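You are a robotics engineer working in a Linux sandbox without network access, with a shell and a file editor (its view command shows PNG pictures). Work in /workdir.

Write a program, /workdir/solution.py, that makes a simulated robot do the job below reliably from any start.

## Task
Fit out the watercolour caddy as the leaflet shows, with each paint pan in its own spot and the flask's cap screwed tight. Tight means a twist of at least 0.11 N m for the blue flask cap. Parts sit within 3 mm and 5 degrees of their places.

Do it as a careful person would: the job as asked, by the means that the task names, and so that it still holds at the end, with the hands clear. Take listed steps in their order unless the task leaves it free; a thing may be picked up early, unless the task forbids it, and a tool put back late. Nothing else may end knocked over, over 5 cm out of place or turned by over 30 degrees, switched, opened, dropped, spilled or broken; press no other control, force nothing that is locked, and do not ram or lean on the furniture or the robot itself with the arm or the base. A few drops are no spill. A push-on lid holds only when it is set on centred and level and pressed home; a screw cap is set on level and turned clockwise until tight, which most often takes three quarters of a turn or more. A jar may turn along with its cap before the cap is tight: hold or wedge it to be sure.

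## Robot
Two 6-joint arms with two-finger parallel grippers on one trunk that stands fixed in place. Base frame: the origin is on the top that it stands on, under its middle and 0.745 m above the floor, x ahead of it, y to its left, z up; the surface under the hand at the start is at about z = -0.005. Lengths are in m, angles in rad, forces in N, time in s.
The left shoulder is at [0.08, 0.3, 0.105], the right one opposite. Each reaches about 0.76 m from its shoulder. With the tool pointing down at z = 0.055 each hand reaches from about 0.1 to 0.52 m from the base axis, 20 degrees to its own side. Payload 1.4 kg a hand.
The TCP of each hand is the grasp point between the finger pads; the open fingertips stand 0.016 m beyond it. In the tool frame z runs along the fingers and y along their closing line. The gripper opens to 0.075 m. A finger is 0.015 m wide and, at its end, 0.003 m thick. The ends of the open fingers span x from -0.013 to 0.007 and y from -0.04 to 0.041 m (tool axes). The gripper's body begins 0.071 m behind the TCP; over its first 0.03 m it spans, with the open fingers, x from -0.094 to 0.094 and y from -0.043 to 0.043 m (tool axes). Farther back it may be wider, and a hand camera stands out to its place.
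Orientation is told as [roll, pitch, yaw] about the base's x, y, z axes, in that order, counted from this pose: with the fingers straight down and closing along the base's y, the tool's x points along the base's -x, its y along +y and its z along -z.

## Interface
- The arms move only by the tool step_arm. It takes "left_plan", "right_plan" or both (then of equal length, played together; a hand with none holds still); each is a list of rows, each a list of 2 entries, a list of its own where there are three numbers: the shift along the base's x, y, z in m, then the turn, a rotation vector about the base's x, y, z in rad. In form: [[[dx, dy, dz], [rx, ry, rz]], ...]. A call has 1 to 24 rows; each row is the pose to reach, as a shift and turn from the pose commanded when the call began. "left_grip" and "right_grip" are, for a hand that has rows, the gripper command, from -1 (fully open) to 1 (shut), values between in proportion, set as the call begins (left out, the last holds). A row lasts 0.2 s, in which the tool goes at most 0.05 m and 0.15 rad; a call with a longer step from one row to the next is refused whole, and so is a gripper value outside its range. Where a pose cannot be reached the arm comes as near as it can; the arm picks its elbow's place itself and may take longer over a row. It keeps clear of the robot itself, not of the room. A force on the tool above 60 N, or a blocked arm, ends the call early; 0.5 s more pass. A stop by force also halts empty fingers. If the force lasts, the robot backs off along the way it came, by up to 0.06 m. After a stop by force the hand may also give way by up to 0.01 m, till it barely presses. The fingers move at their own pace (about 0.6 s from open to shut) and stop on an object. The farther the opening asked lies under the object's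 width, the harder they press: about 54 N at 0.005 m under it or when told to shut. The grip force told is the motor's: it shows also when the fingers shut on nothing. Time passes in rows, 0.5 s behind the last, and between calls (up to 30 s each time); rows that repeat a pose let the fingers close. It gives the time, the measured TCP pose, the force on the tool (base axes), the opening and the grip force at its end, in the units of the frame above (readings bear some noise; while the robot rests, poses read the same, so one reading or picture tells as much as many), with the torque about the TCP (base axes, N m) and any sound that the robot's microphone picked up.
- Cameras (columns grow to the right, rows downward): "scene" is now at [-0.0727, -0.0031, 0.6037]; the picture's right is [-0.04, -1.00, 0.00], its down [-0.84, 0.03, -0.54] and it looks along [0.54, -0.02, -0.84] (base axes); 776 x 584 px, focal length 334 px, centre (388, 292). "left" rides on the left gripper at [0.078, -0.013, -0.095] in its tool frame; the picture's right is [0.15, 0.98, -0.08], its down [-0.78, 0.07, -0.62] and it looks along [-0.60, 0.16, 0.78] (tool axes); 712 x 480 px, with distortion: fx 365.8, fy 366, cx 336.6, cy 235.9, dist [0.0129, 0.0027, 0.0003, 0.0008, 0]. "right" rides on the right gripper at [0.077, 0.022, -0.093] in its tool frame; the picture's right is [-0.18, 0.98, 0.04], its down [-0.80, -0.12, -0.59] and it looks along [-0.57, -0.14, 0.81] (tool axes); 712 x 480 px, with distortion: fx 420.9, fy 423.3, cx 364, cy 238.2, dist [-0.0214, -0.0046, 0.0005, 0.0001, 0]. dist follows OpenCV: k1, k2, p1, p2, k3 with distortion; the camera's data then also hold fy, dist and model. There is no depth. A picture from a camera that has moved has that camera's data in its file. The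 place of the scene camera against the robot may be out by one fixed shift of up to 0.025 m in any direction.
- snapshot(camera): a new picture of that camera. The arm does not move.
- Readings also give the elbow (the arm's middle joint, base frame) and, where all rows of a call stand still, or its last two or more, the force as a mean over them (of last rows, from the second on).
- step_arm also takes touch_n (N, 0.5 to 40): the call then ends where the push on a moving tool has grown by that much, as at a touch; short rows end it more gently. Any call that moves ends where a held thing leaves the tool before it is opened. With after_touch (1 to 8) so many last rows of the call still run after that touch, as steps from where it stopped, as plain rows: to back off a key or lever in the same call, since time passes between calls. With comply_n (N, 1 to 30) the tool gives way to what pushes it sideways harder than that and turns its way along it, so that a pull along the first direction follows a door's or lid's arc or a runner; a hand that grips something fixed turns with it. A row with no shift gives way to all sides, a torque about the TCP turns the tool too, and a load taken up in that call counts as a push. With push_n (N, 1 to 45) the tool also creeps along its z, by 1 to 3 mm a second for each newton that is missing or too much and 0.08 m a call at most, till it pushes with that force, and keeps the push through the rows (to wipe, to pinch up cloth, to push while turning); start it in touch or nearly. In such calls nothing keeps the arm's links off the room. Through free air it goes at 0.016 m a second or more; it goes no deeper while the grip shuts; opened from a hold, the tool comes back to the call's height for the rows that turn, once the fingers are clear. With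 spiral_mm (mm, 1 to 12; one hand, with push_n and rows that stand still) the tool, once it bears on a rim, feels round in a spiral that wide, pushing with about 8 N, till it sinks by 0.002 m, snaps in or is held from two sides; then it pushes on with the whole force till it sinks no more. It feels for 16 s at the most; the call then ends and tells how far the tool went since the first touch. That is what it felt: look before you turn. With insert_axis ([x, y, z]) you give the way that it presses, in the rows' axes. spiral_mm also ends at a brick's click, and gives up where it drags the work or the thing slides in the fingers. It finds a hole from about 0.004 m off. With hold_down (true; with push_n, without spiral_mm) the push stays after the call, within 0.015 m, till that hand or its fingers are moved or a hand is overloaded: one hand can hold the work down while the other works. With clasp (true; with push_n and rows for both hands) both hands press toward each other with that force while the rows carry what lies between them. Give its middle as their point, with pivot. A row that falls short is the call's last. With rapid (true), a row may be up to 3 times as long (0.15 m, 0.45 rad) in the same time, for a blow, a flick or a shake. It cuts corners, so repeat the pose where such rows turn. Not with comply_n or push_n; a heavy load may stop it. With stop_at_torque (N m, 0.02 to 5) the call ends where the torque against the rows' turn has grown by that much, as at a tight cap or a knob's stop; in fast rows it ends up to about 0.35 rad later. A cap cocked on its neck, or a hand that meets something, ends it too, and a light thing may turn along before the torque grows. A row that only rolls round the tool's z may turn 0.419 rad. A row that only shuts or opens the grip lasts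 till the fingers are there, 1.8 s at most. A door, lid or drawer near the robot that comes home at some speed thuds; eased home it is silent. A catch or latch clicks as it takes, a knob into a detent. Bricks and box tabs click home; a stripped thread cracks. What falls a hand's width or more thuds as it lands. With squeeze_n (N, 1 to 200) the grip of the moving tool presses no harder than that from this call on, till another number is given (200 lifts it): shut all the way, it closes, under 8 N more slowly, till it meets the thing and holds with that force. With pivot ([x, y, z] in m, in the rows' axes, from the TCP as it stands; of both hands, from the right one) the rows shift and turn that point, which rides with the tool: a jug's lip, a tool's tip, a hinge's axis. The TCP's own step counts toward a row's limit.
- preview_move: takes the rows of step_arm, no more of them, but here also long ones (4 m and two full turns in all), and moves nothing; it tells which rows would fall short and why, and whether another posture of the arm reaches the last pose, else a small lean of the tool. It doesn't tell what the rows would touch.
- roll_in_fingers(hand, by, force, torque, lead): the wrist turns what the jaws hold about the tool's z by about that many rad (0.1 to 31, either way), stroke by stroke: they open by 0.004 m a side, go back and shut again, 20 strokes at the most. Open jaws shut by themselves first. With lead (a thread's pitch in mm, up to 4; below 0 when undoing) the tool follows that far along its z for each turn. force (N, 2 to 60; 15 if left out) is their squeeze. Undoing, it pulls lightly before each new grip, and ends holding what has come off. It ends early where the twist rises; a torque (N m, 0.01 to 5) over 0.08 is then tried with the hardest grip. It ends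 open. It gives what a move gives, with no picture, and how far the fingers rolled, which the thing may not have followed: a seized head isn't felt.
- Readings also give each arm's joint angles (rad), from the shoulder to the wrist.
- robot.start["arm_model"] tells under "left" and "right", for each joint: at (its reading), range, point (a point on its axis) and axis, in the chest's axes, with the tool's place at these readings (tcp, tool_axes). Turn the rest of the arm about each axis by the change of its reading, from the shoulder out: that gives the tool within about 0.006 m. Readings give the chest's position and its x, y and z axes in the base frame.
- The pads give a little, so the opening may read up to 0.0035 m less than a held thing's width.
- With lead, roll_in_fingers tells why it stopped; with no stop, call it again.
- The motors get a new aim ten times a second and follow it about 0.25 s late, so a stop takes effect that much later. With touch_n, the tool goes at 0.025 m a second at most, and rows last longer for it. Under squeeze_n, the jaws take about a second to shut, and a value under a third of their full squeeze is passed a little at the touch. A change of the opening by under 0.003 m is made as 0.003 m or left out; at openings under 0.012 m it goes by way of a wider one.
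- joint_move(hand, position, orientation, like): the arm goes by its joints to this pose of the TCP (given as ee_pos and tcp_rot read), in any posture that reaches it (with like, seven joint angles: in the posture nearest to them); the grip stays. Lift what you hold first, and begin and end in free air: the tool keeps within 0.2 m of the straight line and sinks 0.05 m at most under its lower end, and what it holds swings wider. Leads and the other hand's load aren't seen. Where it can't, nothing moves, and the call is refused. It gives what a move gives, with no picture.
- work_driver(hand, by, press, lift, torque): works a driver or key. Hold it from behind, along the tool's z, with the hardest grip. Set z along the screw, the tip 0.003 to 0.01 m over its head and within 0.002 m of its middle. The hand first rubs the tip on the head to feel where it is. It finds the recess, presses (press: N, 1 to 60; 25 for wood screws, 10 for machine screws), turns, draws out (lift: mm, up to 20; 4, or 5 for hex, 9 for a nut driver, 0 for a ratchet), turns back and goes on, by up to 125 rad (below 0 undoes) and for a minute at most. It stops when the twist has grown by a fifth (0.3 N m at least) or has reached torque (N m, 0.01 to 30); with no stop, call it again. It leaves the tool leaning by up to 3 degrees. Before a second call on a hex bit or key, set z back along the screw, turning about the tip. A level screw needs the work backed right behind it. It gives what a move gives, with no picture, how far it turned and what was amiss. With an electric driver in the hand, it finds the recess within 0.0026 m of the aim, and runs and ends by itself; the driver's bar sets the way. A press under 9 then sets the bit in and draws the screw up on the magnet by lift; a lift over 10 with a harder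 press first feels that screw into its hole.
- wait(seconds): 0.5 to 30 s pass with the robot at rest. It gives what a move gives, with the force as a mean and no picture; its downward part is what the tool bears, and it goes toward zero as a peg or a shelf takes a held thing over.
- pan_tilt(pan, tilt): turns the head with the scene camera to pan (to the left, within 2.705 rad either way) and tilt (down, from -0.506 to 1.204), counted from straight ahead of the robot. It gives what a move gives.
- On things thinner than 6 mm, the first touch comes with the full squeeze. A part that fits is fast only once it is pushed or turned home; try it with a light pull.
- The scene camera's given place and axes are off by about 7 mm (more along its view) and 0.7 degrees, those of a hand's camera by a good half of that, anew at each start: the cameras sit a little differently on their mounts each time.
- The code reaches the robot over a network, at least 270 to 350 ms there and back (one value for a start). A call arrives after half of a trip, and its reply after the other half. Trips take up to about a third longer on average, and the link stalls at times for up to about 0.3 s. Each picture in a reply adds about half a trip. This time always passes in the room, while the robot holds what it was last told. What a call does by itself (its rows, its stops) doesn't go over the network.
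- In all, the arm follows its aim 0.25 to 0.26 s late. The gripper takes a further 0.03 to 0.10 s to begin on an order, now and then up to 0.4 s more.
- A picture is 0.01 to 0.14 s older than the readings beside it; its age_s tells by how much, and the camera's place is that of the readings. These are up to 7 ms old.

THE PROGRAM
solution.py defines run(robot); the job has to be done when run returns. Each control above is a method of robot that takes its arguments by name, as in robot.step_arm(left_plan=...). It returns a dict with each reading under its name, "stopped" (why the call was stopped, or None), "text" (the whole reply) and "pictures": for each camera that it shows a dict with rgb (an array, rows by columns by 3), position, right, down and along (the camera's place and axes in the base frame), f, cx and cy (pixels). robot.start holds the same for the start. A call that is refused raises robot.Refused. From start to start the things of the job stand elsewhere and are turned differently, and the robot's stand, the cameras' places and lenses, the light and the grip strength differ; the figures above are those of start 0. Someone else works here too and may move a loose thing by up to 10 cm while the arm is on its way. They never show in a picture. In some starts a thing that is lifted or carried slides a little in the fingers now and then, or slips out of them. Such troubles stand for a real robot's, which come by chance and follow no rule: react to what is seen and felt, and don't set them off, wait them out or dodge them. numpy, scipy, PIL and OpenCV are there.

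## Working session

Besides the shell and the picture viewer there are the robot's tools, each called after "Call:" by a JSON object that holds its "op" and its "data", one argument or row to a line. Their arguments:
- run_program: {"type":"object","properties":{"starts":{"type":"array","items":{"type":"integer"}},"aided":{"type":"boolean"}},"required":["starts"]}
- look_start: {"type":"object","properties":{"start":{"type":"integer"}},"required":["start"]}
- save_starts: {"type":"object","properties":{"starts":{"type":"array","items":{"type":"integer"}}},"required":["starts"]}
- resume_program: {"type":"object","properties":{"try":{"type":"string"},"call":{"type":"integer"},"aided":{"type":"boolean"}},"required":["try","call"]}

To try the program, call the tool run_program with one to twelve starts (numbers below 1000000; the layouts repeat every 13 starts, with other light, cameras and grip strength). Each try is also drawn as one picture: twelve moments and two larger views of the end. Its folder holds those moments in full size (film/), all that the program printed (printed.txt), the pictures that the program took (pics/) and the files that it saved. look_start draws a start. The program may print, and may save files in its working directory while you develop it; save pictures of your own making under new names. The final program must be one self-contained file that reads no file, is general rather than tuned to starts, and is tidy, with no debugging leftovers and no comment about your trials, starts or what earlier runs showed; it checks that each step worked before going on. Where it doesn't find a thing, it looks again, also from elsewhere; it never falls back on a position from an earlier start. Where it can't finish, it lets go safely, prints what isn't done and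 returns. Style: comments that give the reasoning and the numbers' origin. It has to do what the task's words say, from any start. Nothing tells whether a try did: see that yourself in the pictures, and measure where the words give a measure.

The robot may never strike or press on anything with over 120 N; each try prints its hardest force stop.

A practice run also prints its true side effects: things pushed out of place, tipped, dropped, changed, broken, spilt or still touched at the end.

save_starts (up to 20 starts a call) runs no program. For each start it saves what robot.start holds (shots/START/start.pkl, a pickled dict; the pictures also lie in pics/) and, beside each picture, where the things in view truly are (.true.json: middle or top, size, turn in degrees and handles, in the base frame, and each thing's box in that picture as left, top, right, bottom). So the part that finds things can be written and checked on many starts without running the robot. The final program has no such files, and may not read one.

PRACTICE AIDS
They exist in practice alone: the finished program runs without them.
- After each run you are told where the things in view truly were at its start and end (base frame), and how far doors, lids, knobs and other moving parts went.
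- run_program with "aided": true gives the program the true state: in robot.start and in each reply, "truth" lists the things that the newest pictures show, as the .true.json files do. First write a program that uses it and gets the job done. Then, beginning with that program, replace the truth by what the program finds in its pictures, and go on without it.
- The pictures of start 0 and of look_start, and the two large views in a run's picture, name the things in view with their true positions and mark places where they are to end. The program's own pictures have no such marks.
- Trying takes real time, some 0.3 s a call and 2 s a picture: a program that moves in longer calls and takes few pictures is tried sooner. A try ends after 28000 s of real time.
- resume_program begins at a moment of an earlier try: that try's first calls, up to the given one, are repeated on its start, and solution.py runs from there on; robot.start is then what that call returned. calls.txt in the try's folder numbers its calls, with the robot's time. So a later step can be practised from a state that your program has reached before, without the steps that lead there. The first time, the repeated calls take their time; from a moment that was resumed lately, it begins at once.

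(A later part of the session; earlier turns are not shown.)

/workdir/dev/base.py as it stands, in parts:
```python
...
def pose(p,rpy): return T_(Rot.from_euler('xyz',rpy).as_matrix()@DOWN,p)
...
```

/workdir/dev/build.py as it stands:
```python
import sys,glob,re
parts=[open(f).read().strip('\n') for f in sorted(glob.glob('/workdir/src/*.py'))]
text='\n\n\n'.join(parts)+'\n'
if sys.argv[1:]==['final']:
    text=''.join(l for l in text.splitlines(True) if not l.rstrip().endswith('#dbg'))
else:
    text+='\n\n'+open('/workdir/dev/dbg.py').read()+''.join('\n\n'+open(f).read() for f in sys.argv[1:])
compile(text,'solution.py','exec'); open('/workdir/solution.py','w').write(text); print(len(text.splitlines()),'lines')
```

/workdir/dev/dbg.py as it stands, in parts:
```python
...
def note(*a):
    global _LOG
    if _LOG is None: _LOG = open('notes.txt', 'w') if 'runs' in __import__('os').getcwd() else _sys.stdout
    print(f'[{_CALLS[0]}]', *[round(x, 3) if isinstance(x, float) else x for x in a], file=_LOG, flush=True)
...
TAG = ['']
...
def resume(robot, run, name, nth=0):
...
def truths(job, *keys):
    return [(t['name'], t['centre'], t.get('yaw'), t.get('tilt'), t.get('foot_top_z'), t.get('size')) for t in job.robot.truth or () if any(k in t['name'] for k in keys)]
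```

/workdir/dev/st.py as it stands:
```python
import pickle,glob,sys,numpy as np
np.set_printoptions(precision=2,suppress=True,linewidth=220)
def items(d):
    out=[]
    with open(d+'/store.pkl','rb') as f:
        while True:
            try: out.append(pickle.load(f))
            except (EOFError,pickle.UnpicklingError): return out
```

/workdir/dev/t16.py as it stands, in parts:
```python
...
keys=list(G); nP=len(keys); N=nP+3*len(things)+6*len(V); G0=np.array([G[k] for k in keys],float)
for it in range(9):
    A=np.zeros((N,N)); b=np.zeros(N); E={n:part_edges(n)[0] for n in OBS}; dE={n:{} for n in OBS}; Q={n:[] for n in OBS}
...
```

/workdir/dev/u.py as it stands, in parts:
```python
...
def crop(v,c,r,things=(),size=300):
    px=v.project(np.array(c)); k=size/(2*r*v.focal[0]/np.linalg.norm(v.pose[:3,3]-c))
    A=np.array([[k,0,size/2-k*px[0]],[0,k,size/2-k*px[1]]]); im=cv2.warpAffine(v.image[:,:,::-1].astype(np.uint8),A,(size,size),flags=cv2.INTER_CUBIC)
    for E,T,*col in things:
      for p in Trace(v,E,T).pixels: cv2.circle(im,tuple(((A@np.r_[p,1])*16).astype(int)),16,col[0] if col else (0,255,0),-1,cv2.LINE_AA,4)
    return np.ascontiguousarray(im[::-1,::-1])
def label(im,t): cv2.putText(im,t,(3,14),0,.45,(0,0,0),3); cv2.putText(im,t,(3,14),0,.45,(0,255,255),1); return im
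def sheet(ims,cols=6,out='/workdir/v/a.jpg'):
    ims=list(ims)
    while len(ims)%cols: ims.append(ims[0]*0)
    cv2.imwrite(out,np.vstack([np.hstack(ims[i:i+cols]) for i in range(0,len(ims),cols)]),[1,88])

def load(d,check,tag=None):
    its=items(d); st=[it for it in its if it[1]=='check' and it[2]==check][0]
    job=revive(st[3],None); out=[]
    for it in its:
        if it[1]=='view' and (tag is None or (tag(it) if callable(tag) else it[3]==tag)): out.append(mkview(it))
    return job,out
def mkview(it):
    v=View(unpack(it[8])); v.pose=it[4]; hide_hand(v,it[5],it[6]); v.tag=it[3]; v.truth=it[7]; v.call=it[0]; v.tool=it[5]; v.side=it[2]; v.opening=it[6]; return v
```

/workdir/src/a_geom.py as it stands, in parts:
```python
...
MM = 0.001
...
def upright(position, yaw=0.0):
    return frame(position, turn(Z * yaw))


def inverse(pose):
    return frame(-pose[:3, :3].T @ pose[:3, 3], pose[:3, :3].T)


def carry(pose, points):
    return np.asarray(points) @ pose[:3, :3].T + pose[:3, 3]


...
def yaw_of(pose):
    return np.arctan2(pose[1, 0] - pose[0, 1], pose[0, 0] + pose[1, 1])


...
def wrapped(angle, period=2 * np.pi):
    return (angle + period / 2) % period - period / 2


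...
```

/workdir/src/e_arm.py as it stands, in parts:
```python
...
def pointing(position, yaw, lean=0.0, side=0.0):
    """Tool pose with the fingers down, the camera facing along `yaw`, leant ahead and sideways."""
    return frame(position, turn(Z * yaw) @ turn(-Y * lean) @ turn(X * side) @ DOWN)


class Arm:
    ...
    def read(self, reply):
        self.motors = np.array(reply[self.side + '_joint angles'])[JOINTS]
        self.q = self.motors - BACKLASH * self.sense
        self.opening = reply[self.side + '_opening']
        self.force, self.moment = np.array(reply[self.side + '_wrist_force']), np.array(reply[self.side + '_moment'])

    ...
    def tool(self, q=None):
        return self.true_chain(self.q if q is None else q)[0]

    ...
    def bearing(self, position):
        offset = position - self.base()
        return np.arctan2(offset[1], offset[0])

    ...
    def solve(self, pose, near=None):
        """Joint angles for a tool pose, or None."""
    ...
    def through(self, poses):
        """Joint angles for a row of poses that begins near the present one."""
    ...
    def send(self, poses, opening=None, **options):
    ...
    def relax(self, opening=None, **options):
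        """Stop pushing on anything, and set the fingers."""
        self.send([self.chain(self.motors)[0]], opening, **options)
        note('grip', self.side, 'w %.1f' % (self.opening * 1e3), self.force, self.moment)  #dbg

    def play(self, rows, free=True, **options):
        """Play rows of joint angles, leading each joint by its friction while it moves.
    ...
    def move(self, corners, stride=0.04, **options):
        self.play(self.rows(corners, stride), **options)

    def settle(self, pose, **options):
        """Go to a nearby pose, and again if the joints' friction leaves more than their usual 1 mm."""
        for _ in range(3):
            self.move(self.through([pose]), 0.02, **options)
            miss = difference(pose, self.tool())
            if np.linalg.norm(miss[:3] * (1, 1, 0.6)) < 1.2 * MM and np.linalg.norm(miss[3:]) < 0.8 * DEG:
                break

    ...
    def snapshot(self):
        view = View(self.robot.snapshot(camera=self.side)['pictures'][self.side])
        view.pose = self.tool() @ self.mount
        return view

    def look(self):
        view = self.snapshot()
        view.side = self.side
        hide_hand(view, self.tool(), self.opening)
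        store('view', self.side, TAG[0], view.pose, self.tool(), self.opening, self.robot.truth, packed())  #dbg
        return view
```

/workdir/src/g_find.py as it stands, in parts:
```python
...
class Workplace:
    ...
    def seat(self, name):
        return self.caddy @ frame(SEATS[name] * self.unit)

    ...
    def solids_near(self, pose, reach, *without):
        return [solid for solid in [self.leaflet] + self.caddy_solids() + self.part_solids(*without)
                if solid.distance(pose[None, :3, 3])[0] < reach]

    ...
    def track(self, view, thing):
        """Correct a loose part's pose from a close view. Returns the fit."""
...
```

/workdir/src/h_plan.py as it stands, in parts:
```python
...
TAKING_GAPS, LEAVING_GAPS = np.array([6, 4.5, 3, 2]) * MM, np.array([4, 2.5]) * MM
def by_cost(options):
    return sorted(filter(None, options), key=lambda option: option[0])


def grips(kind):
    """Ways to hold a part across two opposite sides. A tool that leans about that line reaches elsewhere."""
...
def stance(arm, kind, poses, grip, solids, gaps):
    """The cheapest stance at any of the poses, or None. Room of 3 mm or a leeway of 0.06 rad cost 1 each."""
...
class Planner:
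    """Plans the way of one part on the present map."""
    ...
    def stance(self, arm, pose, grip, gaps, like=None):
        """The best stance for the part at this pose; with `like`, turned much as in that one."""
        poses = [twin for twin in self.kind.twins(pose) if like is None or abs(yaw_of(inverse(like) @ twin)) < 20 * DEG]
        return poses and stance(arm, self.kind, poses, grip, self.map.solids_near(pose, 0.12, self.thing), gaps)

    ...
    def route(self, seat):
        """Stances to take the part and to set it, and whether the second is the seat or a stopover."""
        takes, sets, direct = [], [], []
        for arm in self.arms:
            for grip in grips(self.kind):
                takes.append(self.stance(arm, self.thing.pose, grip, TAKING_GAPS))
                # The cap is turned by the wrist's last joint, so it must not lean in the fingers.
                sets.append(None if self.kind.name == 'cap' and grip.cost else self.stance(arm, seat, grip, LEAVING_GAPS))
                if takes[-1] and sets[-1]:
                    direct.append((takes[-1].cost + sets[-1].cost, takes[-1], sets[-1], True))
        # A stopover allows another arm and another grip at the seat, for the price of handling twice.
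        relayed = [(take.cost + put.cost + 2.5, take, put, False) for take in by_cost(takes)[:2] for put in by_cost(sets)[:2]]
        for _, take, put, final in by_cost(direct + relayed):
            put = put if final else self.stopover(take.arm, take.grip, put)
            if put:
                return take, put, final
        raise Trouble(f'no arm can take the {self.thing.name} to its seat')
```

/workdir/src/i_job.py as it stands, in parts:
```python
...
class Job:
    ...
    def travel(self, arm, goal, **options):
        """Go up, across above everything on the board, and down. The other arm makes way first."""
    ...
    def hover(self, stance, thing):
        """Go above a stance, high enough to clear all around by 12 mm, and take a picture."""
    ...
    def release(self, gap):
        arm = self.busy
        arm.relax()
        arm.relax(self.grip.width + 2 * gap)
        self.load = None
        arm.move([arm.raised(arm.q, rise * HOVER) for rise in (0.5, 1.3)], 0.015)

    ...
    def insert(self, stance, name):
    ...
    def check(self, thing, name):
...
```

```bash
cd /workdir && cat > dev/x5.py <<'E'
def run(robot):
    job = self = resume(robot, '016_start52', 'cap on')
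    arm = self.busy
    arm.relax()
    centre = self.map.seat('cap')[:3, 3].copy()
    note('centre', centre * 1e3, (arm.tool() @ self.held)[:3, 3] * 1e3)
    b = arm.bearing(centre)
    at = lambda roll, dz=0: upright(centre + dz * MM * Z, b + roll) @ self.grip.tool
    now = lambda: wrapped(yaw_of(arm.tool() @ inverse(self.grip.tool)) - b)
    note([(round(r,1), arm.solve(at(r)) is not None) for r in np.arange(-2.2, 2.2, 0.2)])
    total = 0
    for stroke in range(5):
        arm.relax(self.grip.width + 16 * MM)
        arm.move(arm.through([at(r, 1) for r in np.linspace(now(), 1.7, 20)]), 0.03)
        arm.settle(at(1.7, 1))
        arm.relax(0, squeeze_n=12)
        big = 0
        for roll in np.arange(1.4, -1.7, -0.3):
            arm.play(arm.through([at(roll + d, -2) for d in (0.27, 0.22, 0.15, 0.08, 0.03, 0)]), free=False)
            total += 0.3
            note('TURN %.1f' % total, 'lag', round((now() - roll) * 1e3), arm.moment, arm.force, ((arm.tool() @ inverse(self.grip.tool))[:3, 3] - centre) * 1e3)
            big += abs(arm.moment[2]) > 0.15
            if big > 2: break
        TAG[0] = 'stroke'; v = arm.look(); note('CAP', truths(self, 'flask', 'caddy'))
        if big > 2: break
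        arm.relax()
    arm.relax()
    self.release(6 * MM)
    self.check(self.target, 'cap')
    self.travel(arm, arm.solve(pointing(carry(self.map.caddy, (0.05, 0.08, 0.11)), 0)))
E
python3 dev/build.py dev/x5.py
```

```text
1555 lines
```

Call:
{"op": "resume_program", "data": {
  "try": "016_start52",
  "call": 502,
  "aided": true
}}

```text
start 52: the program crashed; ended at 1061 s after 2 calls; force stops 0; side effects: none; picture: runs/018_start52/film.png
truly, at the start (base frame, m): walnut watercolour caddy middle [0.305, 0.12, 0.024], turned -97.0 degrees; black pan rack middle [0.453, 0.102, 0.015], turned 83.0 degrees; black pan rack middle [0.409, -0.26, 0.015], turned 83.0 degrees; yellow paint pan middle [0.245, -0.165, 0.015], turned -11.0 degrees; orange paint pan middle [0.41, 0.376, 0.015], turned 71.0 degrees; red paint pan middle [0.336, 0.383, 0.015], turned 143.0 degrees; pink paint pan middle [0.347, -0.268, 0.015], turned -104.0 degrees; purple paint pan middle [0.299, -0.222, 0.015], turned 65.0 degrees; blue paint pan middle [0.289, 0.304, 0.015], turned -61.0 degrees; teal paint pan middle [0.355, 0.334, 0.015], turned 69.0 degrees; green paint pan middle [0.301, -0.181, 0.015], turned -101.0 degrees; beige paint pan middle [0.284, 0.4, 0.015], turned -34.0 degrees; brown paint pan middle [0.407, 0.331, 0.015], turned -109.0 degrees; grey paint pan middle [0.245, -0.22, 0.015], turned -29.0 degrees; black paint pan middle [0.365, -0.184, 0.015], turned 65.0 degrees; square water flask middle [0.337, -0.334, 0.04], turned -154.0 degrees
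truly, at the end (base frame, m): walnut watercolour caddy middle [0.305, 0.12, 0.024], turned -97.0 degrees; black pan rack middle [0.385, 0.158, 0.029], turned 83.0 degrees; black pan rack middle [0.326, 0.165, 0.029], turned -97.0 degrees; yellow paint pan middle [0.393, 0.224, 0.04], turned 83.0 degrees; orange paint pan middle [0.39, 0.198, 0.04], turned 83.0 degrees; red paint pan middle [0.387, 0.171, 0.04], turned -97.0 degrees; pink paint pan middle [0.383, 0.144, 0.04], turned 83.0 degrees; purple paint pan middle [0.38, 0.117, 0.04], turned -97.0 degrees; blue paint pan middle [0.377, 0.091, 0.04], turned -97.0 degrees; teal paint pan middle [0.334, 0.231, 0.04], turned 83.0 degrees; green paint pan middle [0.33, 0.204, 0.04], turned 83.0 degrees; beige paint pan middle [0.327, 0.178, 0.04], turned 83.0 degrees; brown paint pan middle [0.324, 0.151, 0.04], turned 83.0 degrees; grey paint pan middle [0.321, 0.125, 0.04], turned -97.0 degrees; black paint pan middle [0.317, 0.098, 0.04], turned 83.0 degrees; square water flask middle [0.361, 0.014, 0.047], turned -97.0 degrees
Traceback (most recent call last):
  File "solution.py", line 1539, in run
    arm.move(arm.through([at(r, 1) for r in np.linspace(now(), 1.7, 20)]), 0.03)
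             ~~~~~~~~~~~^^^^^^^^^^^^^^^^^^^^^^^^^^^^^^^^^^^^^^^^^^^^^^^^^
  File "solution.py", line 661, in through
    raise Trouble(f'the {self.side} arm cannot reach there')
<run_path>.Trouble: the left arm cannot reach there
```

```bash
cd /workdir && grep -v "play left . False" runs/018_start52/notes.txt | cut -c1-230 | head -80
```

```text
[503] grip left w 25.8 [-0.3  0.7  1. ] [0.   0.01 0.  ]
[503] centre [383.965  23.296  65.336] [381.714  24.661  67.057]
[503] [(np.float64(-2.2), False), (np.float64(-2.0), True), (np.float64(-1.8), True), (np.float64(-1.6), True), (np.float64(-1.4), True), (np.float64(-1.2), True), (np.float64(-1.0), True), (np.float64(-0.8), False), (np.float64(-
[504] grip left w 42.8 [0.6 0.2 0.9] [ 0.01  0.   -0.01]
```

```bash
cd /workdir && python3 - <<'E'
import sys; sys.path.insert(0,'/workdir/dev'); from ed import *
sub('h_plan.py',"""                # The cap is turned by the wrist's last joint, so it must not lean in the fingers.
                sets.append(None if self.kind.name == 'cap' and grip.cost else self.stance(arm, seat, grip, LEAVING_GAPS))
""","""                sets.append(self.stance(arm, seat, grip, LEAVING_GAPS))
""")
s=open('src/h_plan.py').read()
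s+='''
    def stroke(self):
        """The longest clockwise row of stances, 0.1 rad apart, in which one arm can turn the part where it is."""
        solids, strokes = self.map.solids_near(self.thing.pose, 0.15, self.thing), []
        for arm in self.arms:
            position = self.thing.pose[:3, 3]
            for grip in grips(self.kind):
                row = []
                for roll in np.arange(1.9, -1.95, -0.1):
                    here = stance(arm, self.kind, [upright(position, arm.bearing(position) + roll)], grip, solids, [8 * MM])
                    row = row + [here] if here and here.cost < grip.cost + 2 else []
                    # More than half a turn at a time gains little, and an upright hand is worth some length.
                    strokes.append((np.mean([each.cost for each in row] or 9) - 0.1 * min(len(row), 30), row[-30:]))
        return by_cost(strokes)[0][1]
'''
open('src/h_plan.py','w').write(s)
E
cat > dev/x5.py <<'E'
def run(robot):
    job = self = resume(robot, '016_start52', 'cap on')
    cap = self.target
    self.release(6 * MM); self.check(cap, 'cap')
    row = Planner(self.map, self.arms, cap).stroke()
    arm, grip = row[0].arm, row[0].grip
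    note('STROKE', arm.side, grip.cost, len(row))
    total = 0
    view = self.hover(row[0], cap); self.map.track(view, cap)
    centre = cap.pose[:3, 3]
    yaws = np.unwrap([yaw_of(s.pose) for s in row])
    at = lambda yaw, dz=0: upright(centre + dz * MM * Z, yaw) @ grip.tool
    now = lambda: yaw_of(arm.tool() @ inverse(grip.tool))
    for stroke in range(5):
        if stroke:
            arm.relax(grip.width + 16 * MM)
            arm.move(arm.through([at(r) for r in yaws[::-1]]), 0.03)
        arm.settle(at(yaws[0]), opening=grip.width + 16 * MM)
        arm.relax(0, squeeze_n=12)
        big = 0
        for roll in yaws[3::3]:
            arm.play(arm.through([at(roll + d, -2) for d in (0.27, 0.22, 0.15, 0.08, 0.03, 0)]), free=False)
            total += 0.3
            note('TURN %.1f' % total, 'lag', round(wrapped(now() - roll) * 1e3), arm.moment, arm.force, ((arm.tool() @ inverse(grip.tool))[:3, 3] - centre) * 1e3)
            big += abs(arm.moment[2]) > 0.15
            if big > 2: break
        TAG[0] = 'stroke'; v = arm.look(); note('CAP', truths(self, 'flask', 'caddy'))
        if big > 2: break
        arm.relax()
    self.grip = grip
    self.release(6 * MM)
    self.check(cap, 'cap')
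    self.travel(self.arms[0], self.arms[0].solve(pointing(carry(self.map.caddy, (0.05, 0.08, 0.11)), 0)))
E
python3 dev/build.py dev/x5.py
```

```text
1571 lines
```

Call:
{"op": "resume_program", "data": {
  "try": "016_start52",
  "call": 502,
  "aided": true
}}

```text
start 52: the program ran to its end; ended at 1263 s after 93 calls; force stops 0; side effects: none; picture: runs/019_start52/film.png
truly, at the start (base frame, m): walnut watercolour caddy middle [0.305, 0.12, 0.024], turned -97.0 degrees; black pan rack middle [0.453, 0.102, 0.015], turned 83.0 degrees; black pan rack middle [0.409, -0.26, 0.015], turned 83.0 degrees; yellow paint pan middle [0.245, -0.165, 0.015], turned -11.0 degrees; orange paint pan middle [0.41, 0.376, 0.015], turned 71.0 degrees; red paint pan middle [0.336, 0.383, 0.015], turned 143.0 degrees; pink paint pan middle [0.347, -0.268, 0.015], turned -104.0 degrees; purple paint pan middle [0.299, -0.222, 0.015], turned 65.0 degrees; blue paint pan middle [0.289, 0.304, 0.015], turned -61.0 degrees; teal paint pan middle [0.355, 0.334, 0.015], turned 69.0 degrees; green paint pan middle [0.301, -0.181, 0.015], turned -101.0 degrees; beige paint pan middle [0.284, 0.4, 0.015], turned -34.0 degrees; brown paint pan middle [0.407, 0.331, 0.015], turned -109.0 degrees; grey paint pan middle [0.245, -0.22, 0.015], turned -29.0 degrees; black paint pan middle [0.365, -0.184, 0.015], turned 65.0 degrees; square water flask middle [0.337, -0.334, 0.04], turned -154.0 degrees
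truly, at the end (base frame, m): walnut watercolour caddy middle [0.305, 0.12, 0.024], turned -97.0 degrees; black pan rack middle [0.385, 0.157, 0.029], turned 83.0 degrees; black pan rack middle [0.326, 0.165, 0.029], turned -97.0 degrees; yellow paint pan middle [0.393, 0.224, 0.04], turned 83.0 degrees; orange paint pan middle [0.39, 0.197, 0.04], turned 83.0 degrees; red paint pan middle [0.387, 0.171, 0.04], turned -97.0 degrees; pink paint pan middle [0.383, 0.144, 0.04], turned 83.0 degrees; purple paint pan middle [0.38, 0.117, 0.04], turned -97.0 degrees; blue paint pan middle [0.377, 0.091, 0.04], turned -97.0 degrees; teal paint pan middle [0.334, 0.231, 0.04], turned 83.0 degrees; green paint pan middle [0.33, 0.204, 0.04], turned 83.0 degrees; beige paint pan middle [0.327, 0.178, 0.04], turned 83.0 degrees; brown paint pan middle [0.324, 0.151, 0.04], turned 83.0 degrees; grey paint pan middle [0.321, 0.125, 0.04], turned -97.0 degrees; black paint pan middle [0.317, 0.098, 0.04], turned 83.0 degrees; square water flask middle [0.361, 0.015, 0.047], turned -98.0 degrees
```

```bash
cd /workdir && grep -v "play [a-z]* . False" runs/019_start52/notes.txt | cut -c1-230 | head -80
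```

```text
[503] grip left w 25.8 [-0.3  0.7  1. ] [0.   0.01 0.  ]
[504] grip left w 38.9 [0.6 0.2 0.9] [ 0.01  0.   -0.01]
[505] play left 8 True [-2.   2.5 -1.5  2.2 -1.  -1. ] [ 0.3  0.6 -0.7  1.6  2.9  1. ] [-0.3 -0.6  0.5] w 38.9
[506] grip left w 74.8 [-0.6  0.2 -0.5] [ 0.   -0.03 -0.01]
[507] caddy 0.657 342 [  0.9   0.5   1.2 -10.  -13.6   4.5]
[507] SEATED cap 0.888 1.0 [ 0.3 -0.4 -0.4  5.3  7.3 -2. ] None
[507] STROKE left 0.625 25
[509] play left 35 True [ 3.4 12.5 -6.3  2.3  4.1  2.3] [ 0.3 -1.3 -3.5  8.2  3.4 -0.8] [-1.1  1.2 -0.9] w 74.8
[510] track cap 0.789 1.0 [-4.  -1.4  1.3  5.4  4.5  4.1]
[511] play left 6 True [-0.1  7.3 -8.1  8.1  1.3  0.3] [ 0.1  0.3 -0.9  5.7  4.5  0.5] [-1.3  1.  -0.4] w 47.5
[512] grip left w 33.6 [ 0.9 -0.3  0.3] [0.03 0.02 0.  ]
[513] TURN 0.3 lag 5 [0.   0.01 0.02] [-0.1  0.4  0.8] [-0.01   2.083 -0.425]
[514] TURN 0.6 lag 4 [ 0.02  0.05 -0.03] [-0.3 -0.3  1. ] [-0.276  1.928 -0.184]
[515] TURN 0.9 lag 1 [0.01 0.03 0.01] [-1.4  1.1 -0.1] [-1.716  1.728 -1.488]
[516] TURN 1.2 lag 6 [-0.02  0.03 -0.02] [-0.1 -0.5  1.2] [-0.618  2.369 -1.411]
[517] TURN 1.5 lag 6 [-0.02  0.    0.  ] [0.6 0.8 1.6] [ 0.383  1.629 -0.34 ]
[518] TURN 1.8 lag 9 [-0.03  0.    0.02] [ 0.9 -0.6  0.6] [ 0.354  1.152 -0.156]
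[519] TURN 2.1 lag 7 [-0.06 -0.05  0.  ] [0.3 0.6 1.2] [ 1.501  1.486 -0.596]
[520] TURN 2.4 lag 8 [0.01 0.   0.03] [-0.3  0.8  0.5] [ 2.883  2.522 -0.56 ]
[521] CAP [('walnut watercolour caddy', [0.305, 0.12, 0.024], -97.0, 0, [0.007, 0.042], [0.289, 0.217, 0.035]), ('square water flask', [0.361, 0.014, 0.047], -98.0, 1, [0.014, 0.08], [0.035, 0.035, 0.066])]
[522] grip left w 26.1 [-1.3  0.6  0.3] [-0.03 -0.02 -0.03]
[523] grip left w 43.0 [-1.2  1.3 -0.3] [-0.04 -0.03 -0.01]
[526] play left 53 True [-1.1  6.1 -5.2  1.3  3.3  0.3] [ 1.3  0.2 -1.1  3.9 -0.5  1.6] [ 1.1 -1.8  0.9] w 43.0
[527] play left 4 True [-1.1  7.3 -5.1  6.2  2.3  0.4] [ 0.3  0.9 -1.6  7.1  4.6  1.6] [-1.   1.5 -0.4] w 43.0
[528] play left 4 True [-1.1  3.3  1.8 -0.9 -0.1  0.6] [ 0.1  0.5 -1.8  2.6  3.1  1.7] [-0.2 -0.9  0.3] w 43.0
[529] grip left w 26.4 [-0.8  0.5 -0.6] [ 0.   -0.03 -0.01]
[530] TURN 2.7 lag 3 [-0.06  0.01  0.  ] [-0.4 -0.5  2.9] [-1.132  1.441 -2.193]
[531] TURN 3.0 lag -2 [-0.01  0.03 -0.01] [-0.8  0.5  0.8] [-1.649  1.543 -1.846]
[532] TURN 3.3 lag 5 [-0.05 -0.03  0.01] [-1.3 -0.1  1.9] [-1.208  1.615 -2.552]
[533] TURN 3.6 lag 7 [ 0.   -0.02  0.02] [-0.7  0.7  0. ] [-1.198  2.144 -2.08 ]
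[534] TURN 3.9 lag 9 [0.02 0.   0.01] [-1.4  1.1 -0.4] [ 0.26   2.18  -2.525]
[535] TURN 4.2 lag 5 [ 0.   -0.07  0.02] [-1.2  0.5 -0.4] [ 0.813  2.76  -2.27 ]
[536] TURN 4.5 lag 11 [0.02 0.   0.05] [ 1.1 -0.5  2.7] [ 1.811  2.876 -2.189]
[537] TURN 4.8 lag 5 [-0.03 -0.08  0.04] [0.9 0.  1.2] [ 3.035  3.17  -2.33 ]
[538] CAP [('walnut watercolour caddy', [0.305, 0.12, 0.024], -97.0, 0, [0.007, 0.042], [0.289, 0.217, 0.035]), ('square water flask', [0.361, 0.014, 0.047], -98.0, 1, [0.014, 0.08], [0.035, 0.035, 0.066])]
[539] grip left w 26.0 [-1.5  0.8  0.8] [-0.04  0.    0.  ]
[540] grip left w 42.9 [-1.7  0.8 -1.1] [ 0.   -0.03 -0.02]
[543] play left 53 True [-3.1  6.1 -7.2  3.3  3.3 -1.7] [ 1.8  0.9 -0.6  4.4 -0.3  1.7] [-1.   0.5 -0.5] w 42.9
[544] play left 4 True [-3.1  5.3 -3.2  0.6  1.3  0.3] [ 1.4  0.8 -1.3  2.7  1.1  3.4] [ 1.  -1.7  0. ] w 42.9
[545] play left 4 True [-5.1  7.3 -5.1  3.9  1.9 -1.6] [ 1.7  1.8 -1.6  5.8  3.5  3.7] [ 0.5  0.  -0.2] w 42.9
[546] play left 4 True [-3.1  5.3 -3.2 -0.9  1.9  0.3] [ 1.8  0.6 -1.3  2.2 -0.4  3.5] [ 1.2 -1.   0.2] w 42.9
[547] grip left w 34.3 [-0.6  1.7 -1.2] [ 0.03  0.02 -0.01]
[548] TURN 5.1 lag 7 [-0.02 -0.02  0.03] [0.5 0.3 2.1] [ 0.626  1.877 -1.651]
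[549] TURN 5.4 lag 1 [-0.01 -0.01  0.02] [0.4 0.5 2.1] [-0.16   1.664 -2.057]
[550] TURN 5.7 lag 6 [-0.02  0.05  0.01] [-0.3 -0.1  2.4] [-1.509  0.508 -2.412]
[551] TURN 6.0 lag 6 [-0.01  0.06  0.01] [-1.1  0.2 -0.5] [-1.433  0.615 -2.634]
[552] TURN 6.3 lag 5 [ 0.01 -0.01  0.03] [-2.   0.9  0.1] [-0.478  0.682 -1.911]
[553] TURN 6.6 lag 8 [ 0.01 -0.01  0.05] [ 1.8  0.3 -0.1] [ 0.521  1.214 -1.935]
[554] TURN 6.9 lag 2 [0.   0.03 0.  ] [0.8 0.6 0.9] [ 0.406  1.604 -2.015]
[555] TURN 7.2 lag 9 [ 0.01 -0.03  0.02] [-1.  -0.2  0. ] [ 1.247  2.239 -2.055]
[556] CAP [('walnut watercolour caddy', [0.305, 0.12, 0.024], -97.0, 0, [0.007, 0.042], [0.289, 0.217, 0.035]), ('square water flask', [0.361, 0.014, 0.047], -98.0, 1, [0.014, 0.08], [0.035, 0.035, 0.066])]
[557] grip left w 26.0 [-0.1 -0.5  0.4] [-0.02  0.03  0.03]
[558] grip left w 42.9 [-0.9  0.8 -0.2] [ 0.01 -0.03  0.  ]
[561] play left 53 True [-1.1  4.1 -1.2  3.3  1.3  0.3] [ 0.   0.9 -1.4  5.1  3.7  1.4] [-0.1  0.7 -0.7] w 42.9
[562] play left 4 True [-0.1  3.3 -1.2  2.6 -0.5 -1.6] [-0.4  0.3 -1.   3.1  4.  -1.5] [ 0.  -0.9  0.2] w 42.9
[563] grip left w 28.1 [-0.6 -0.2 -0.7] [-0.02  0.    0.  ]
[564] TURN 7.5 lag 5 [-0.01  0.    0.02] [1.4 0.  2.2] [-0.307  1.834 -1.234]
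[565] TURN 7.8 lag 0 [0.06 0.03 0.05] [0.3 0.2 0.5] [-0.7    2.651 -1.07 ]
[566] TURN 8.1 lag -1 [0.03 0.02 0.01] [-0.4  0.7  0. ] [-1.633  2.417 -1.299]
[567] TURN 8.4 lag 5 [ 0.04 -0.01  0.  ] [-1.1  1.4 -0.4] [-1.465  2.996 -1.733]
[568] TURN 8.7 lag 6 [ 0.02 -0.06 -0.01] [-0.9  0.1  0.6] [-0.364  2.279 -1.035]
[569] TURN 9.0 lag 7 [-0.04 -0.07  0.03] [-1.   1.6 -0.1] [ 0.518  2.414 -0.965]
[570] TURN 9.3 lag 7 [-0.03 -0.06  0.03] [0.1 1.9 1. ] [ 1.309  2.524 -0.894]
[571] TURN 9.6 lag -1 [ 0.07 -0.01  0.  ] [ 0.4 -0.3  0.4] [ 2.177  1.795 -0.834]
[572] CAP [('walnut watercolour caddy', [0.305, 0.12, 0.024], -97.0, 0, [0.007, 0.042], [0.289, 0.217, 0.035]), ('square water flask', [0.361, 0.014, 0.047], -98.0, 1, [0.014, 0.081], [0.035, 0.035, 0.066])]
[573] grip left w 26.0 [-0.8  0.1  0.6] [-0.02 -0.02  0.01]
[574] grip left w 42.9 [-0.6  0.6 -0.1] [ 0.   -0.01 -0.03]
[577] play left 53 True [-1.1  4.1 -1.2  1.3  3.3 -1.7] [ 0.6  0.9 -1.4  5.7  1.2 -0.3] [ 0.9 -0.8  0.2] w 42.9
[578] play left 4 True [-0.1  5.3 -3.2  6.2  2.3  3.3] [-0.3  0.7 -1.3  6.5  4.3  3.4] [-0.6  1.  -1.3] w 42.9
[579] grip left w 31.0 [ 0.4 -0.2  0.7] [-0.02  0.02 -0.02]
[580] TURN 9.9 lag 5 [ 0.01 -0.04  0.04] [-1.9  1.3 -0.7] [-1.484  1.9   -1.494]
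[581] TURN 10.2 lag 4 [ 0.05 -0.04  0.05] [-1.1  0.1 -0.6] [-1.397  2.039 -1.858]
[582] TURN 10.5 lag -2 [ 0.01  0.03 -0.03] [ 1.5 -1.  -0.4] [-1.812  1.367 -1.259]
[583] TURN 10.8 lag -1 [ 0.02 -0.04  0.04] [-1.8  2.   0.3] [-1.614  2.422 -2.223]
[584] TURN 11.1 lag 4 [-0.01 -0.01  0.02] [ 0.5 -0.6  1.1] [ 0.131  1.768 -0.922]
[585] TURN 11.4 lag 7 [ 0.02 -0.07  0.01] [-0.5  0.   0.1] [ 1.199  1.825 -0.737]
[586] TURN 11.7 lag 7 [-0.02 -0.02  0.01] [ 0.2 -0.1  2. ] [ 2.073  1.867 -0.619]
[587] TURN 12.0 lag 4 [-0.01 -0.01 -0.01] [ 2.7 -1.2  1.8] [ 1.932  1.251 -1.11 ]
[588] CAP [('walnut watercolour caddy', [0.305, 0.12, 0.024], -97.0, 0, [0.007, 0.042], [0.289, 0.217, 0.035]), ('square water flask', [0.361, 0.014, 0.047], -98.0, 1, [0.014, 0.081], [0.035, 0.035, 0.066])]
[589] grip left w 26.0 [-0.3  1.1  0.5] [0. 0. 0.]
```

```bash
cd /workdir && tail -8 runs/019_start52/notes.txt | cut -c1-200; cat > /tmp/c.py <<'E'
import sys; sys.path.insert(0,'/workdir/dev')
from u import *
job,_=load('/workdir/runs/016_start52','cap on','zz')
c=job.map.seat('cap')[:3,3]
vs=[mkview(it) for it in items('/workdir/runs/'+sys.argv[1]) if it[1]=='view']
sheet([label(crop(v,c,0.035,size=380),f'{v.call} {v.tag}') for v in vs],4)
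E
python3 /tmp/c.py 019_start52
```

```text
[589] grip left w 26.0 [-0.3  1.1  0.5] [0. 0. 0.]
[590] grip left w 26.0 [ 0.6 -0.1  0.9] [-0.03 -0.03  0.02]
[591] grip left w 38.9 [-0.3  0.   0.4] [ 0.   -0.01  0.  ]
[592] play left 8 True [ -1.    7.1 -10.6   8.5  -0.   -2. ] [ 0.5  0.2 -0.2  3.1  3.3 -0.9] [-1.3  1.  -1.2] w 38.9
[593] grip left w 74.8 [ 0.   0.6 -1. ] [-0.02  0.    0.  ]
[594] caddy 0.762 151 [ -1.4  -0.7  -1.5 -14.2  -1.2  -7.3]
[594] SEATED cap 0.823 1.0 [ 0.2  1.6 -1.2 16.6 -0.   3.8] None
[595] play left 24 True [ 0.1  8.1 -4.9  5.7 -1.3  0.7] [-0.2 -0.2 -1.3  1.1  8.9  0.7] [-0.7  1.1 -0.7] w 74.8
```

View /workdir/v/a.jpg

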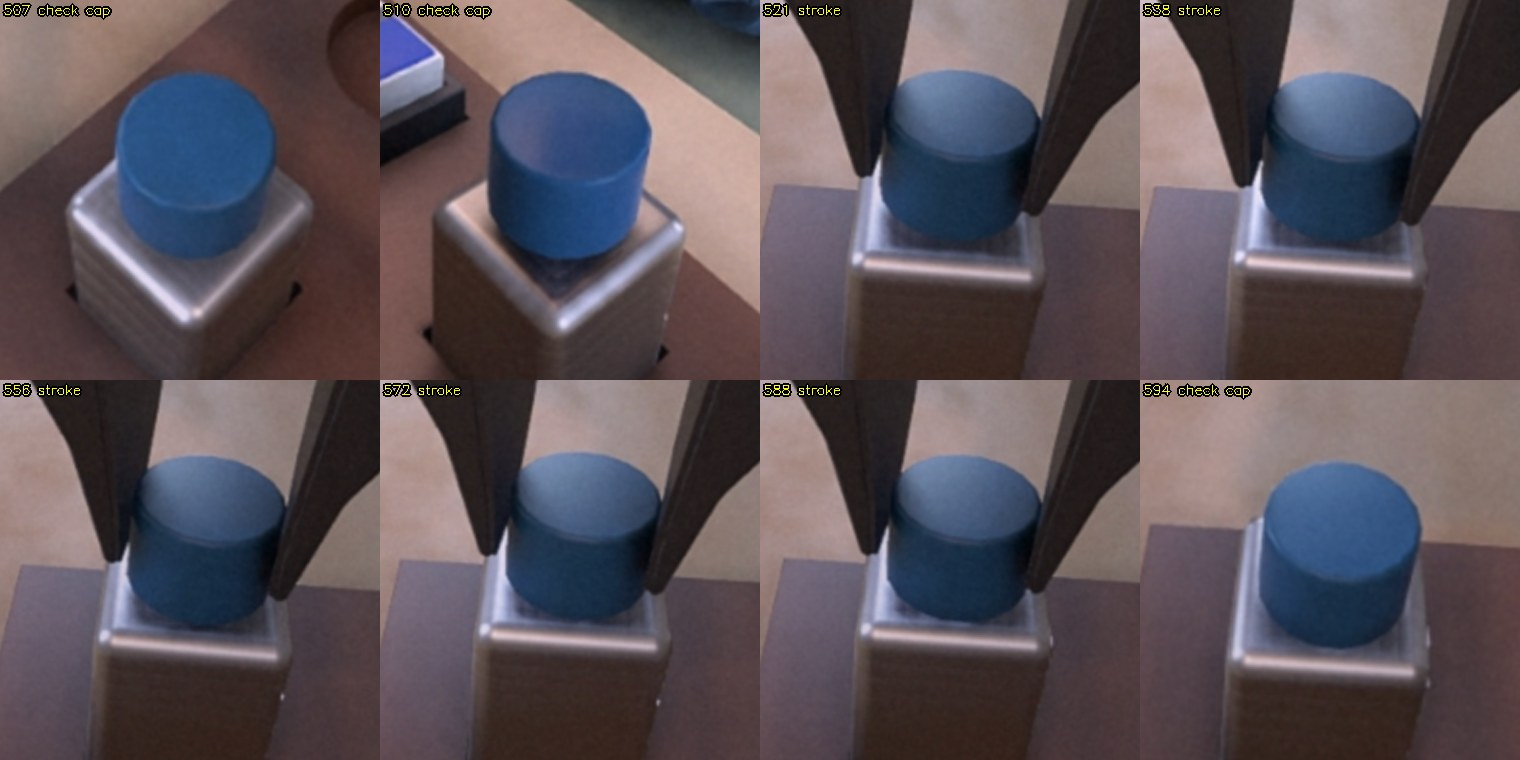

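```bash
cd /workdir && python3 - <<'E'
import sys; sys.path.insert(0,'/workdir/dev'); from ed import *
s=open('dev/x5.py').read()
s=s.replace("    cap = self.target\n","    cap = self.target\n    self.robot.pan_tilt(pan=2.0, tilt=0.0); self.robot.snapshot(camera='scene'); self.robot.snapshot(camera='right')\n")
s=s.replace("range(5)","range(9)").replace("arm.relax(0, squeeze_n=12)","arm.relax(); arm.send([arm.aim], 0, squeeze_n=20)").replace("at(roll + d, -2)","at(roll + d, -2 if stroke < 2 else -6)")
s=s.replace("truths(self, 'flask', 'caddy')","truths(self, 'flask')")
s=s[:s.index("    self.travel(self.arms[0]")]+"    print([t for t in self.robot.truth if 'cap' in t['name']])\n"
open('dev/x5.py','w').write(s)
E
python3 dev/build.py dev/x5.py
```

```text
1572 lines
```

Call:
{"op": "resume_program", "data": {
  "try": "016_start52",
  "call": 502,
  "aided": true
}}

```text
start 52: the program ran to its end; ended at 1327 s after 122 calls; force stops 0; side effects: none; picture: runs/020_start52/film.png
truly, at the start (base frame, m): walnut watercolour caddy middle [0.305, 0.12, 0.024], turned -97.0 degrees; black pan rack middle [0.453, 0.102, 0.015], turned 83.0 degrees; black pan rack middle [0.409, -0.26, 0.015], turned 83.0 degrees; yellow paint pan middle [0.245, -0.165, 0.015], turned -11.0 degrees; orange paint pan middle [0.41, 0.376, 0.015], turned 71.0 degrees; red paint pan middle [0.336, 0.383, 0.015], turned 143.0 degrees; pink paint pan middle [0.347, -0.268, 0.015], turned -104.0 degrees; purple paint pan middle [0.299, -0.222, 0.015], turned 65.0 degrees; blue paint pan middle [0.289, 0.304, 0.015], turned -61.0 degrees; teal paint pan middle [0.355, 0.334, 0.015], turned 69.0 degrees; green paint pan middle [0.301, -0.181, 0.015], turned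 -101.0 degrees; beige paint pan middle [0.284, 0.4, 0.015], turned -34.0 degrees; brown paint pan middle [0.407, 0.331, 0.015], turned -109.0 degrees; grey paint pan middle [0.245, -0.22, 0.015], turned -29.0 degrees; black paint pan middle [0.365, -0.184, 0.015], turned 65.0 degrees; square water flask middle [0.337, -0.334, 0.04], turned -154.0 degrees
truly, at the end (base frame, m): walnut watercolour caddy middle [0.305, 0.12, 0.024], turned -97.0 degrees; square water flask middle [0.361, 0.014, 0.047], turned -98.0 degrees; small rinsing cup middle [0.38, -0.394, 0.026], turned 53.0 degrees; twin mixing dish middle [0.216, -0.395, 0.016], turned -31.0 degrees; pink block eraser middle [0.313, -0.415, 0.016], turned -99.0 degrees; blue flask cap middle [0.361, 0.014, 0.076], turned 67.0 degrees; watercolour parts board middle [0.326, 0.001, 0.007], turned -97.0 degrees; blue painting t-shirt middle [0.593, 0.06, 0.03], its own corners (two of the hem, then the upper outer ends) [[0.672, 0.046, -0.003], [0.595, 0.037, -0.004], [0.588, 0.16, -0.004], [0.644, -0.02, -0.002]], the middle of its top edge [0.508, 0.123, -0.004], 17% lying open; watercolour leaflet middle [0.557, -0.293, 0.128], turned -95.0 degrees
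[{'name': 'blue flask cap', 'centre': [0.361, 0.014, 0.076], 'size': [0.027, 0.027, 0.018], 'yaw': 67.0, 'tilt': 0, 'foot_top_z': [0.068, 0.085]}]
```

```bash
cd /workdir && grep -E "TURN|CAP|SEATED|TEXT" runs/020_start52/notes.txt | cut -c1-230 | head -90
```

```text
[510] SEATED cap 0.914 1.0 [ 0.5 -0.5 -0.3  9.3  8.6 -4.4] ('TRUE', array([ 0.6, -0.3, -1.3]), 0)
[519] TURN 0.3 lag 7 [0.   0.02 0.05] [-0.9  0.1  1.7] [ 0.587  1.17  -1.615]
[520] TURN 0.6 lag 4 [ 0.01 -0.02 -0.02] [-0.6  0.4 -0.3] [-0.852  1.392 -1.962]
[521] TURN 0.9 lag 10 [-0.01 -0.01  0.01] [-1.5  1.3  0.1] [-0.447  2.305 -1.886]
[522] TURN 1.2 lag 3 [ 0.    0.06 -0.01] [ 0.7 -1.1  1. ] [-0.375  1.08  -0.846]
[523] TURN 1.5 lag 3 [-0.02  0.    0.02] [0.1 0.9 1.2] [-0.535  0.556 -1.575]
[524] TURN 1.8 lag 11 [0.02 0.05 0.04] [ 1.3 -1.2  1.8] [ 1.455  1.789 -1.424]
[525] TURN 2.1 lag 11 [0.   0.02 0.02] [ 1.2 -0.9  1.2] [ 1.674  0.981 -1.349]
[526] TURN 2.4 lag 5 [0.05 0.01 0.05] [ 0.4 -0.5  1.4] [ 2.308  1.867 -1.699]
[527] CAP [('square water flask', [0.361, 0.014, 0.047], -98.0, 1, [0.014, 0.08], [0.035, 0.035, 0.066]), ('blue flask cap', [0.36, 0.014, 0.08], -36.0, 1, [0.071, 0.089], [0.027, 0.027, 0.018])]
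[538] TURN 2.7 lag 3 [0.   0.04 0.03] [-0.5  0.2  0.5] [-1.277  1.079 -2.444]
[539] TURN 3.0 lag -3 [0.01 0.02 0.  ] [ 0.9 -0.4  0.6] [-2.024  0.932 -1.97 ]
[540] TURN 3.3 lag 5 [ 0.02 -0.03 -0.01] [-1.4  0.6  1.6] [-1.115  1.944 -2.663]
[541] TURN 3.6 lag 1 [0.01 0.03 0.02] [1.6 0.3 1.8] [-1.6    1.469 -2.314]
[542] TURN 3.9 lag 4 [ 0.05 -0.01  0.04] [ 1.3 -0.6  1.1] [ 0.497  2.025 -1.549]
[543] TURN 4.2 lag 5 [-0.02 -0.02  0.02] [-0.3  0.2  0.7] [ 0.681  1.635 -1.863]
[544] TURN 4.5 lag 2 [0.08 0.02 0.  ] [ 1.5 -0.5  1.8] [ 1.841  1.763 -1.847]
[545] TURN 4.8 lag -1 [0.   0.02 0.  ] [ 0.9 -0.2  0.5] [ 1.708  0.298 -1.682]
[546] CAP [('square water flask', [0.361, 0.014, 0.047], -98.0, 1, [0.014, 0.08], [0.035, 0.035, 0.066]), ('blue flask cap', [0.361, 0.014, 0.079], -173.0, 1, [0.07, 0.088], [0.027, 0.027, 0.018])]
[557] TURN 5.1 lag 5 [ 0.1   0.02 -0.01] [ 0.4 -0.2  3. ] [-0.981  1.357 -1.675]
[558] TURN 5.4 lag 2 [ 0.07 -0.03  0.03] [-0.5 -0.1  2.7] [-1.164  1.752 -1.419]
[559] TURN 5.7 lag 4 [-0.05 -0.02  0.03] [-0.6  0.3  1.6] [-1.407  1.618 -1.895]
[560] TURN 6.0 lag 4 [-0.01  0.01 -0.02] [-0.9 -0.3  2.6] [-0.625  1.591 -1.39 ]
[561] TURN 6.3 lag 11 [-0.08 -0.02  0.01] [-0.6  1.4  3.1] [ 0.129  1.892 -1.082]
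[562] TURN 6.6 lag 9 [-0.04 -0.04  0.04] [ 0.8 -0.4  2.3] [ 0.403  1.127 -1.327]
[563] TURN 6.9 lag 6 [-0.06  0.06  0.03] [ 0.9 -0.6  3.4] [ 1.334  1.547 -0.992]
[564] TURN 7.2 lag 11 [0. 0. 0.] [-0.7  1.3  1. ] [ 2.352  1.798 -1.514]
[565] CAP [('square water flask', [0.361, 0.014, 0.047], -98.0, 1, [0.014, 0.08], [0.035, 0.035, 0.066]), ('blue flask cap', [0.361, 0.014, 0.078], 51.0, 1, [0.069, 0.087], [0.027, 0.027, 0.018])]
[576] TURN 7.5 lag 2 [0.04 0.03 0.03] [0.3 1.1 1.9] [-0.792  1.498 -2.098]
[577] TURN 7.8 lag 3 [ 0.1  -0.02  0.03] [ 0.8 -1.   2.6] [-1.402  1.306 -2.539]
[578] TURN 8.1 lag 4 [ 0.06 -0.02  0.02] [-0.2 -0.2  1.2] [-0.871  1.873 -2.383]
[579] TURN 8.4 lag 2 [-0.02  0.    0.04] [-0.9  1.3  1.2] [-1.332  1.174 -2.413]
[580] TURN 8.7 lag 6 [-0.02 -0.03  0.01] [-0.2  0.   2.2] [ 0.288  1.286 -1.843]
[581] TURN 9.0 lag 5 [-0.02 -0.04  0.05] [-0.4 -0.3  2.2] [ 0.377  1.191 -1.922]
[582] TURN 9.3 lag 8 [-0.05 -0.06  0.02] [-0.1  0.2  0.9] [ 1.934  1.636 -2.06 ]
[583] TURN 9.6 lag 5 [ 0.   -0.02 -0.01] [-0.8  1.   0.4] [ 2.045  1.064 -2.516]
[584] CAP [('square water flask', [0.361, 0.014, 0.047], -98.0, 0, [0.014, 0.08], [0.035, 0.035, 0.066]), ('blue flask cap', [0.361, 0.014, 0.078], -86.0, 0, [0.069, 0.086], [0.027, 0.027, 0.018])]
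[594] TURN 9.9 lag 6 [-0.04 -0.02  0.05] [-0.9  1.4  2.9] [ 0.04   1.389 -1.394]
[595] TURN 10.2 lag 5 [-0.03  0.03  0.03] [-0.8  0.9  2.2] [-0.374  1.582 -0.935]
[596] TURN 10.5 lag 2 [-0.14 -0.03  0.02] [-0.9  0.8  1.4] [-1.067  0.756 -1.042]
[597] TURN 10.8 lag 5 [-0.01  0.04  0.02] [-0.3  1.2  2.1] [-0.863  1.74  -1.263]
[598] TURN 11.1 lag 8 [-0.05  0.01  0.01] [-0.2  0.4  3.1] [ 0.503  0.986 -0.471]
[599] TURN 11.4 lag 7 [-0.01  0.06  0.  ] [0.7 0.3 2.5] [-0.095  0.392 -1.387]
[600] TURN 11.7 lag 14 [0.01 0.03 0.02] [-0.8  0.9  0.9] [ 1.338  1.131 -0.453]
[601] TURN 12.0 lag 9 [-0.04  0.04 -0.02] [0.7 0.9 3.3] [ 2.126  0.909 -0.931]
[602] CAP [('square water flask', [0.361, 0.014, 0.047], -97.0, 1, [0.014, 0.08], [0.035, 0.035, 0.066]), ('blue flask cap', [0.36, 0.014, 0.077], 138.0, 1, [0.068, 0.086], [0.027, 0.027, 0.018])]
[612] TURN 12.3 lag 0 [ 0.07 -0.04  0.03] [-1.1  1.2  1.9] [-0.858  1.945 -0.814]
[613] TURN 12.6 lag 5 [-0.02  0.03  0.01] [0.5 0.2 1.2] [-0.623  2.096 -0.957]
[614] TURN 12.9 lag 13 [-0.01 -0.02  0.03] [-0.9  0.4  3.1] [-0.738  1.75  -0.825]
[615] TURN 13.2 lag 17 [-0.06 -0.07  0.13] [-1.6  1.6  4.3] [-1.732  1.365 -1.262]
[616] TURN 13.5 lag 37 [-0.01  0.05  0.28] [-0.2  0.6  2.1] [ 0.078 -0.163 -0.916]
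[617] TURN 13.8 lag 34 [-0.06  0.04  0.22] [-0.5 -0.3  2.8] [ 1.686 -2.022 -0.262]
[618] TURN 14.1 lag 50 [-0.01  0.02  0.4 ] [-0.5 -0.2  3.5] [ 1.457 -2.614 -0.755]
[619] CAP [('square water flask', [0.361, 0.014, 0.047], -98.0, 0, [0.014, 0.08], [0.035, 0.035, 0.066]), ('blue flask cap', [0.361, 0.014, 0.076], 67.0, 0, [0.068, 0.085], [0.027, 0.027, 0.018])]
[624] SEATED cap 0.774 1.0 [ 0.5 -0.1 -1.  24.8  4.4  2.6] ('TRUE', array([ 0.6, -0.3, -4.3]), 0)
```

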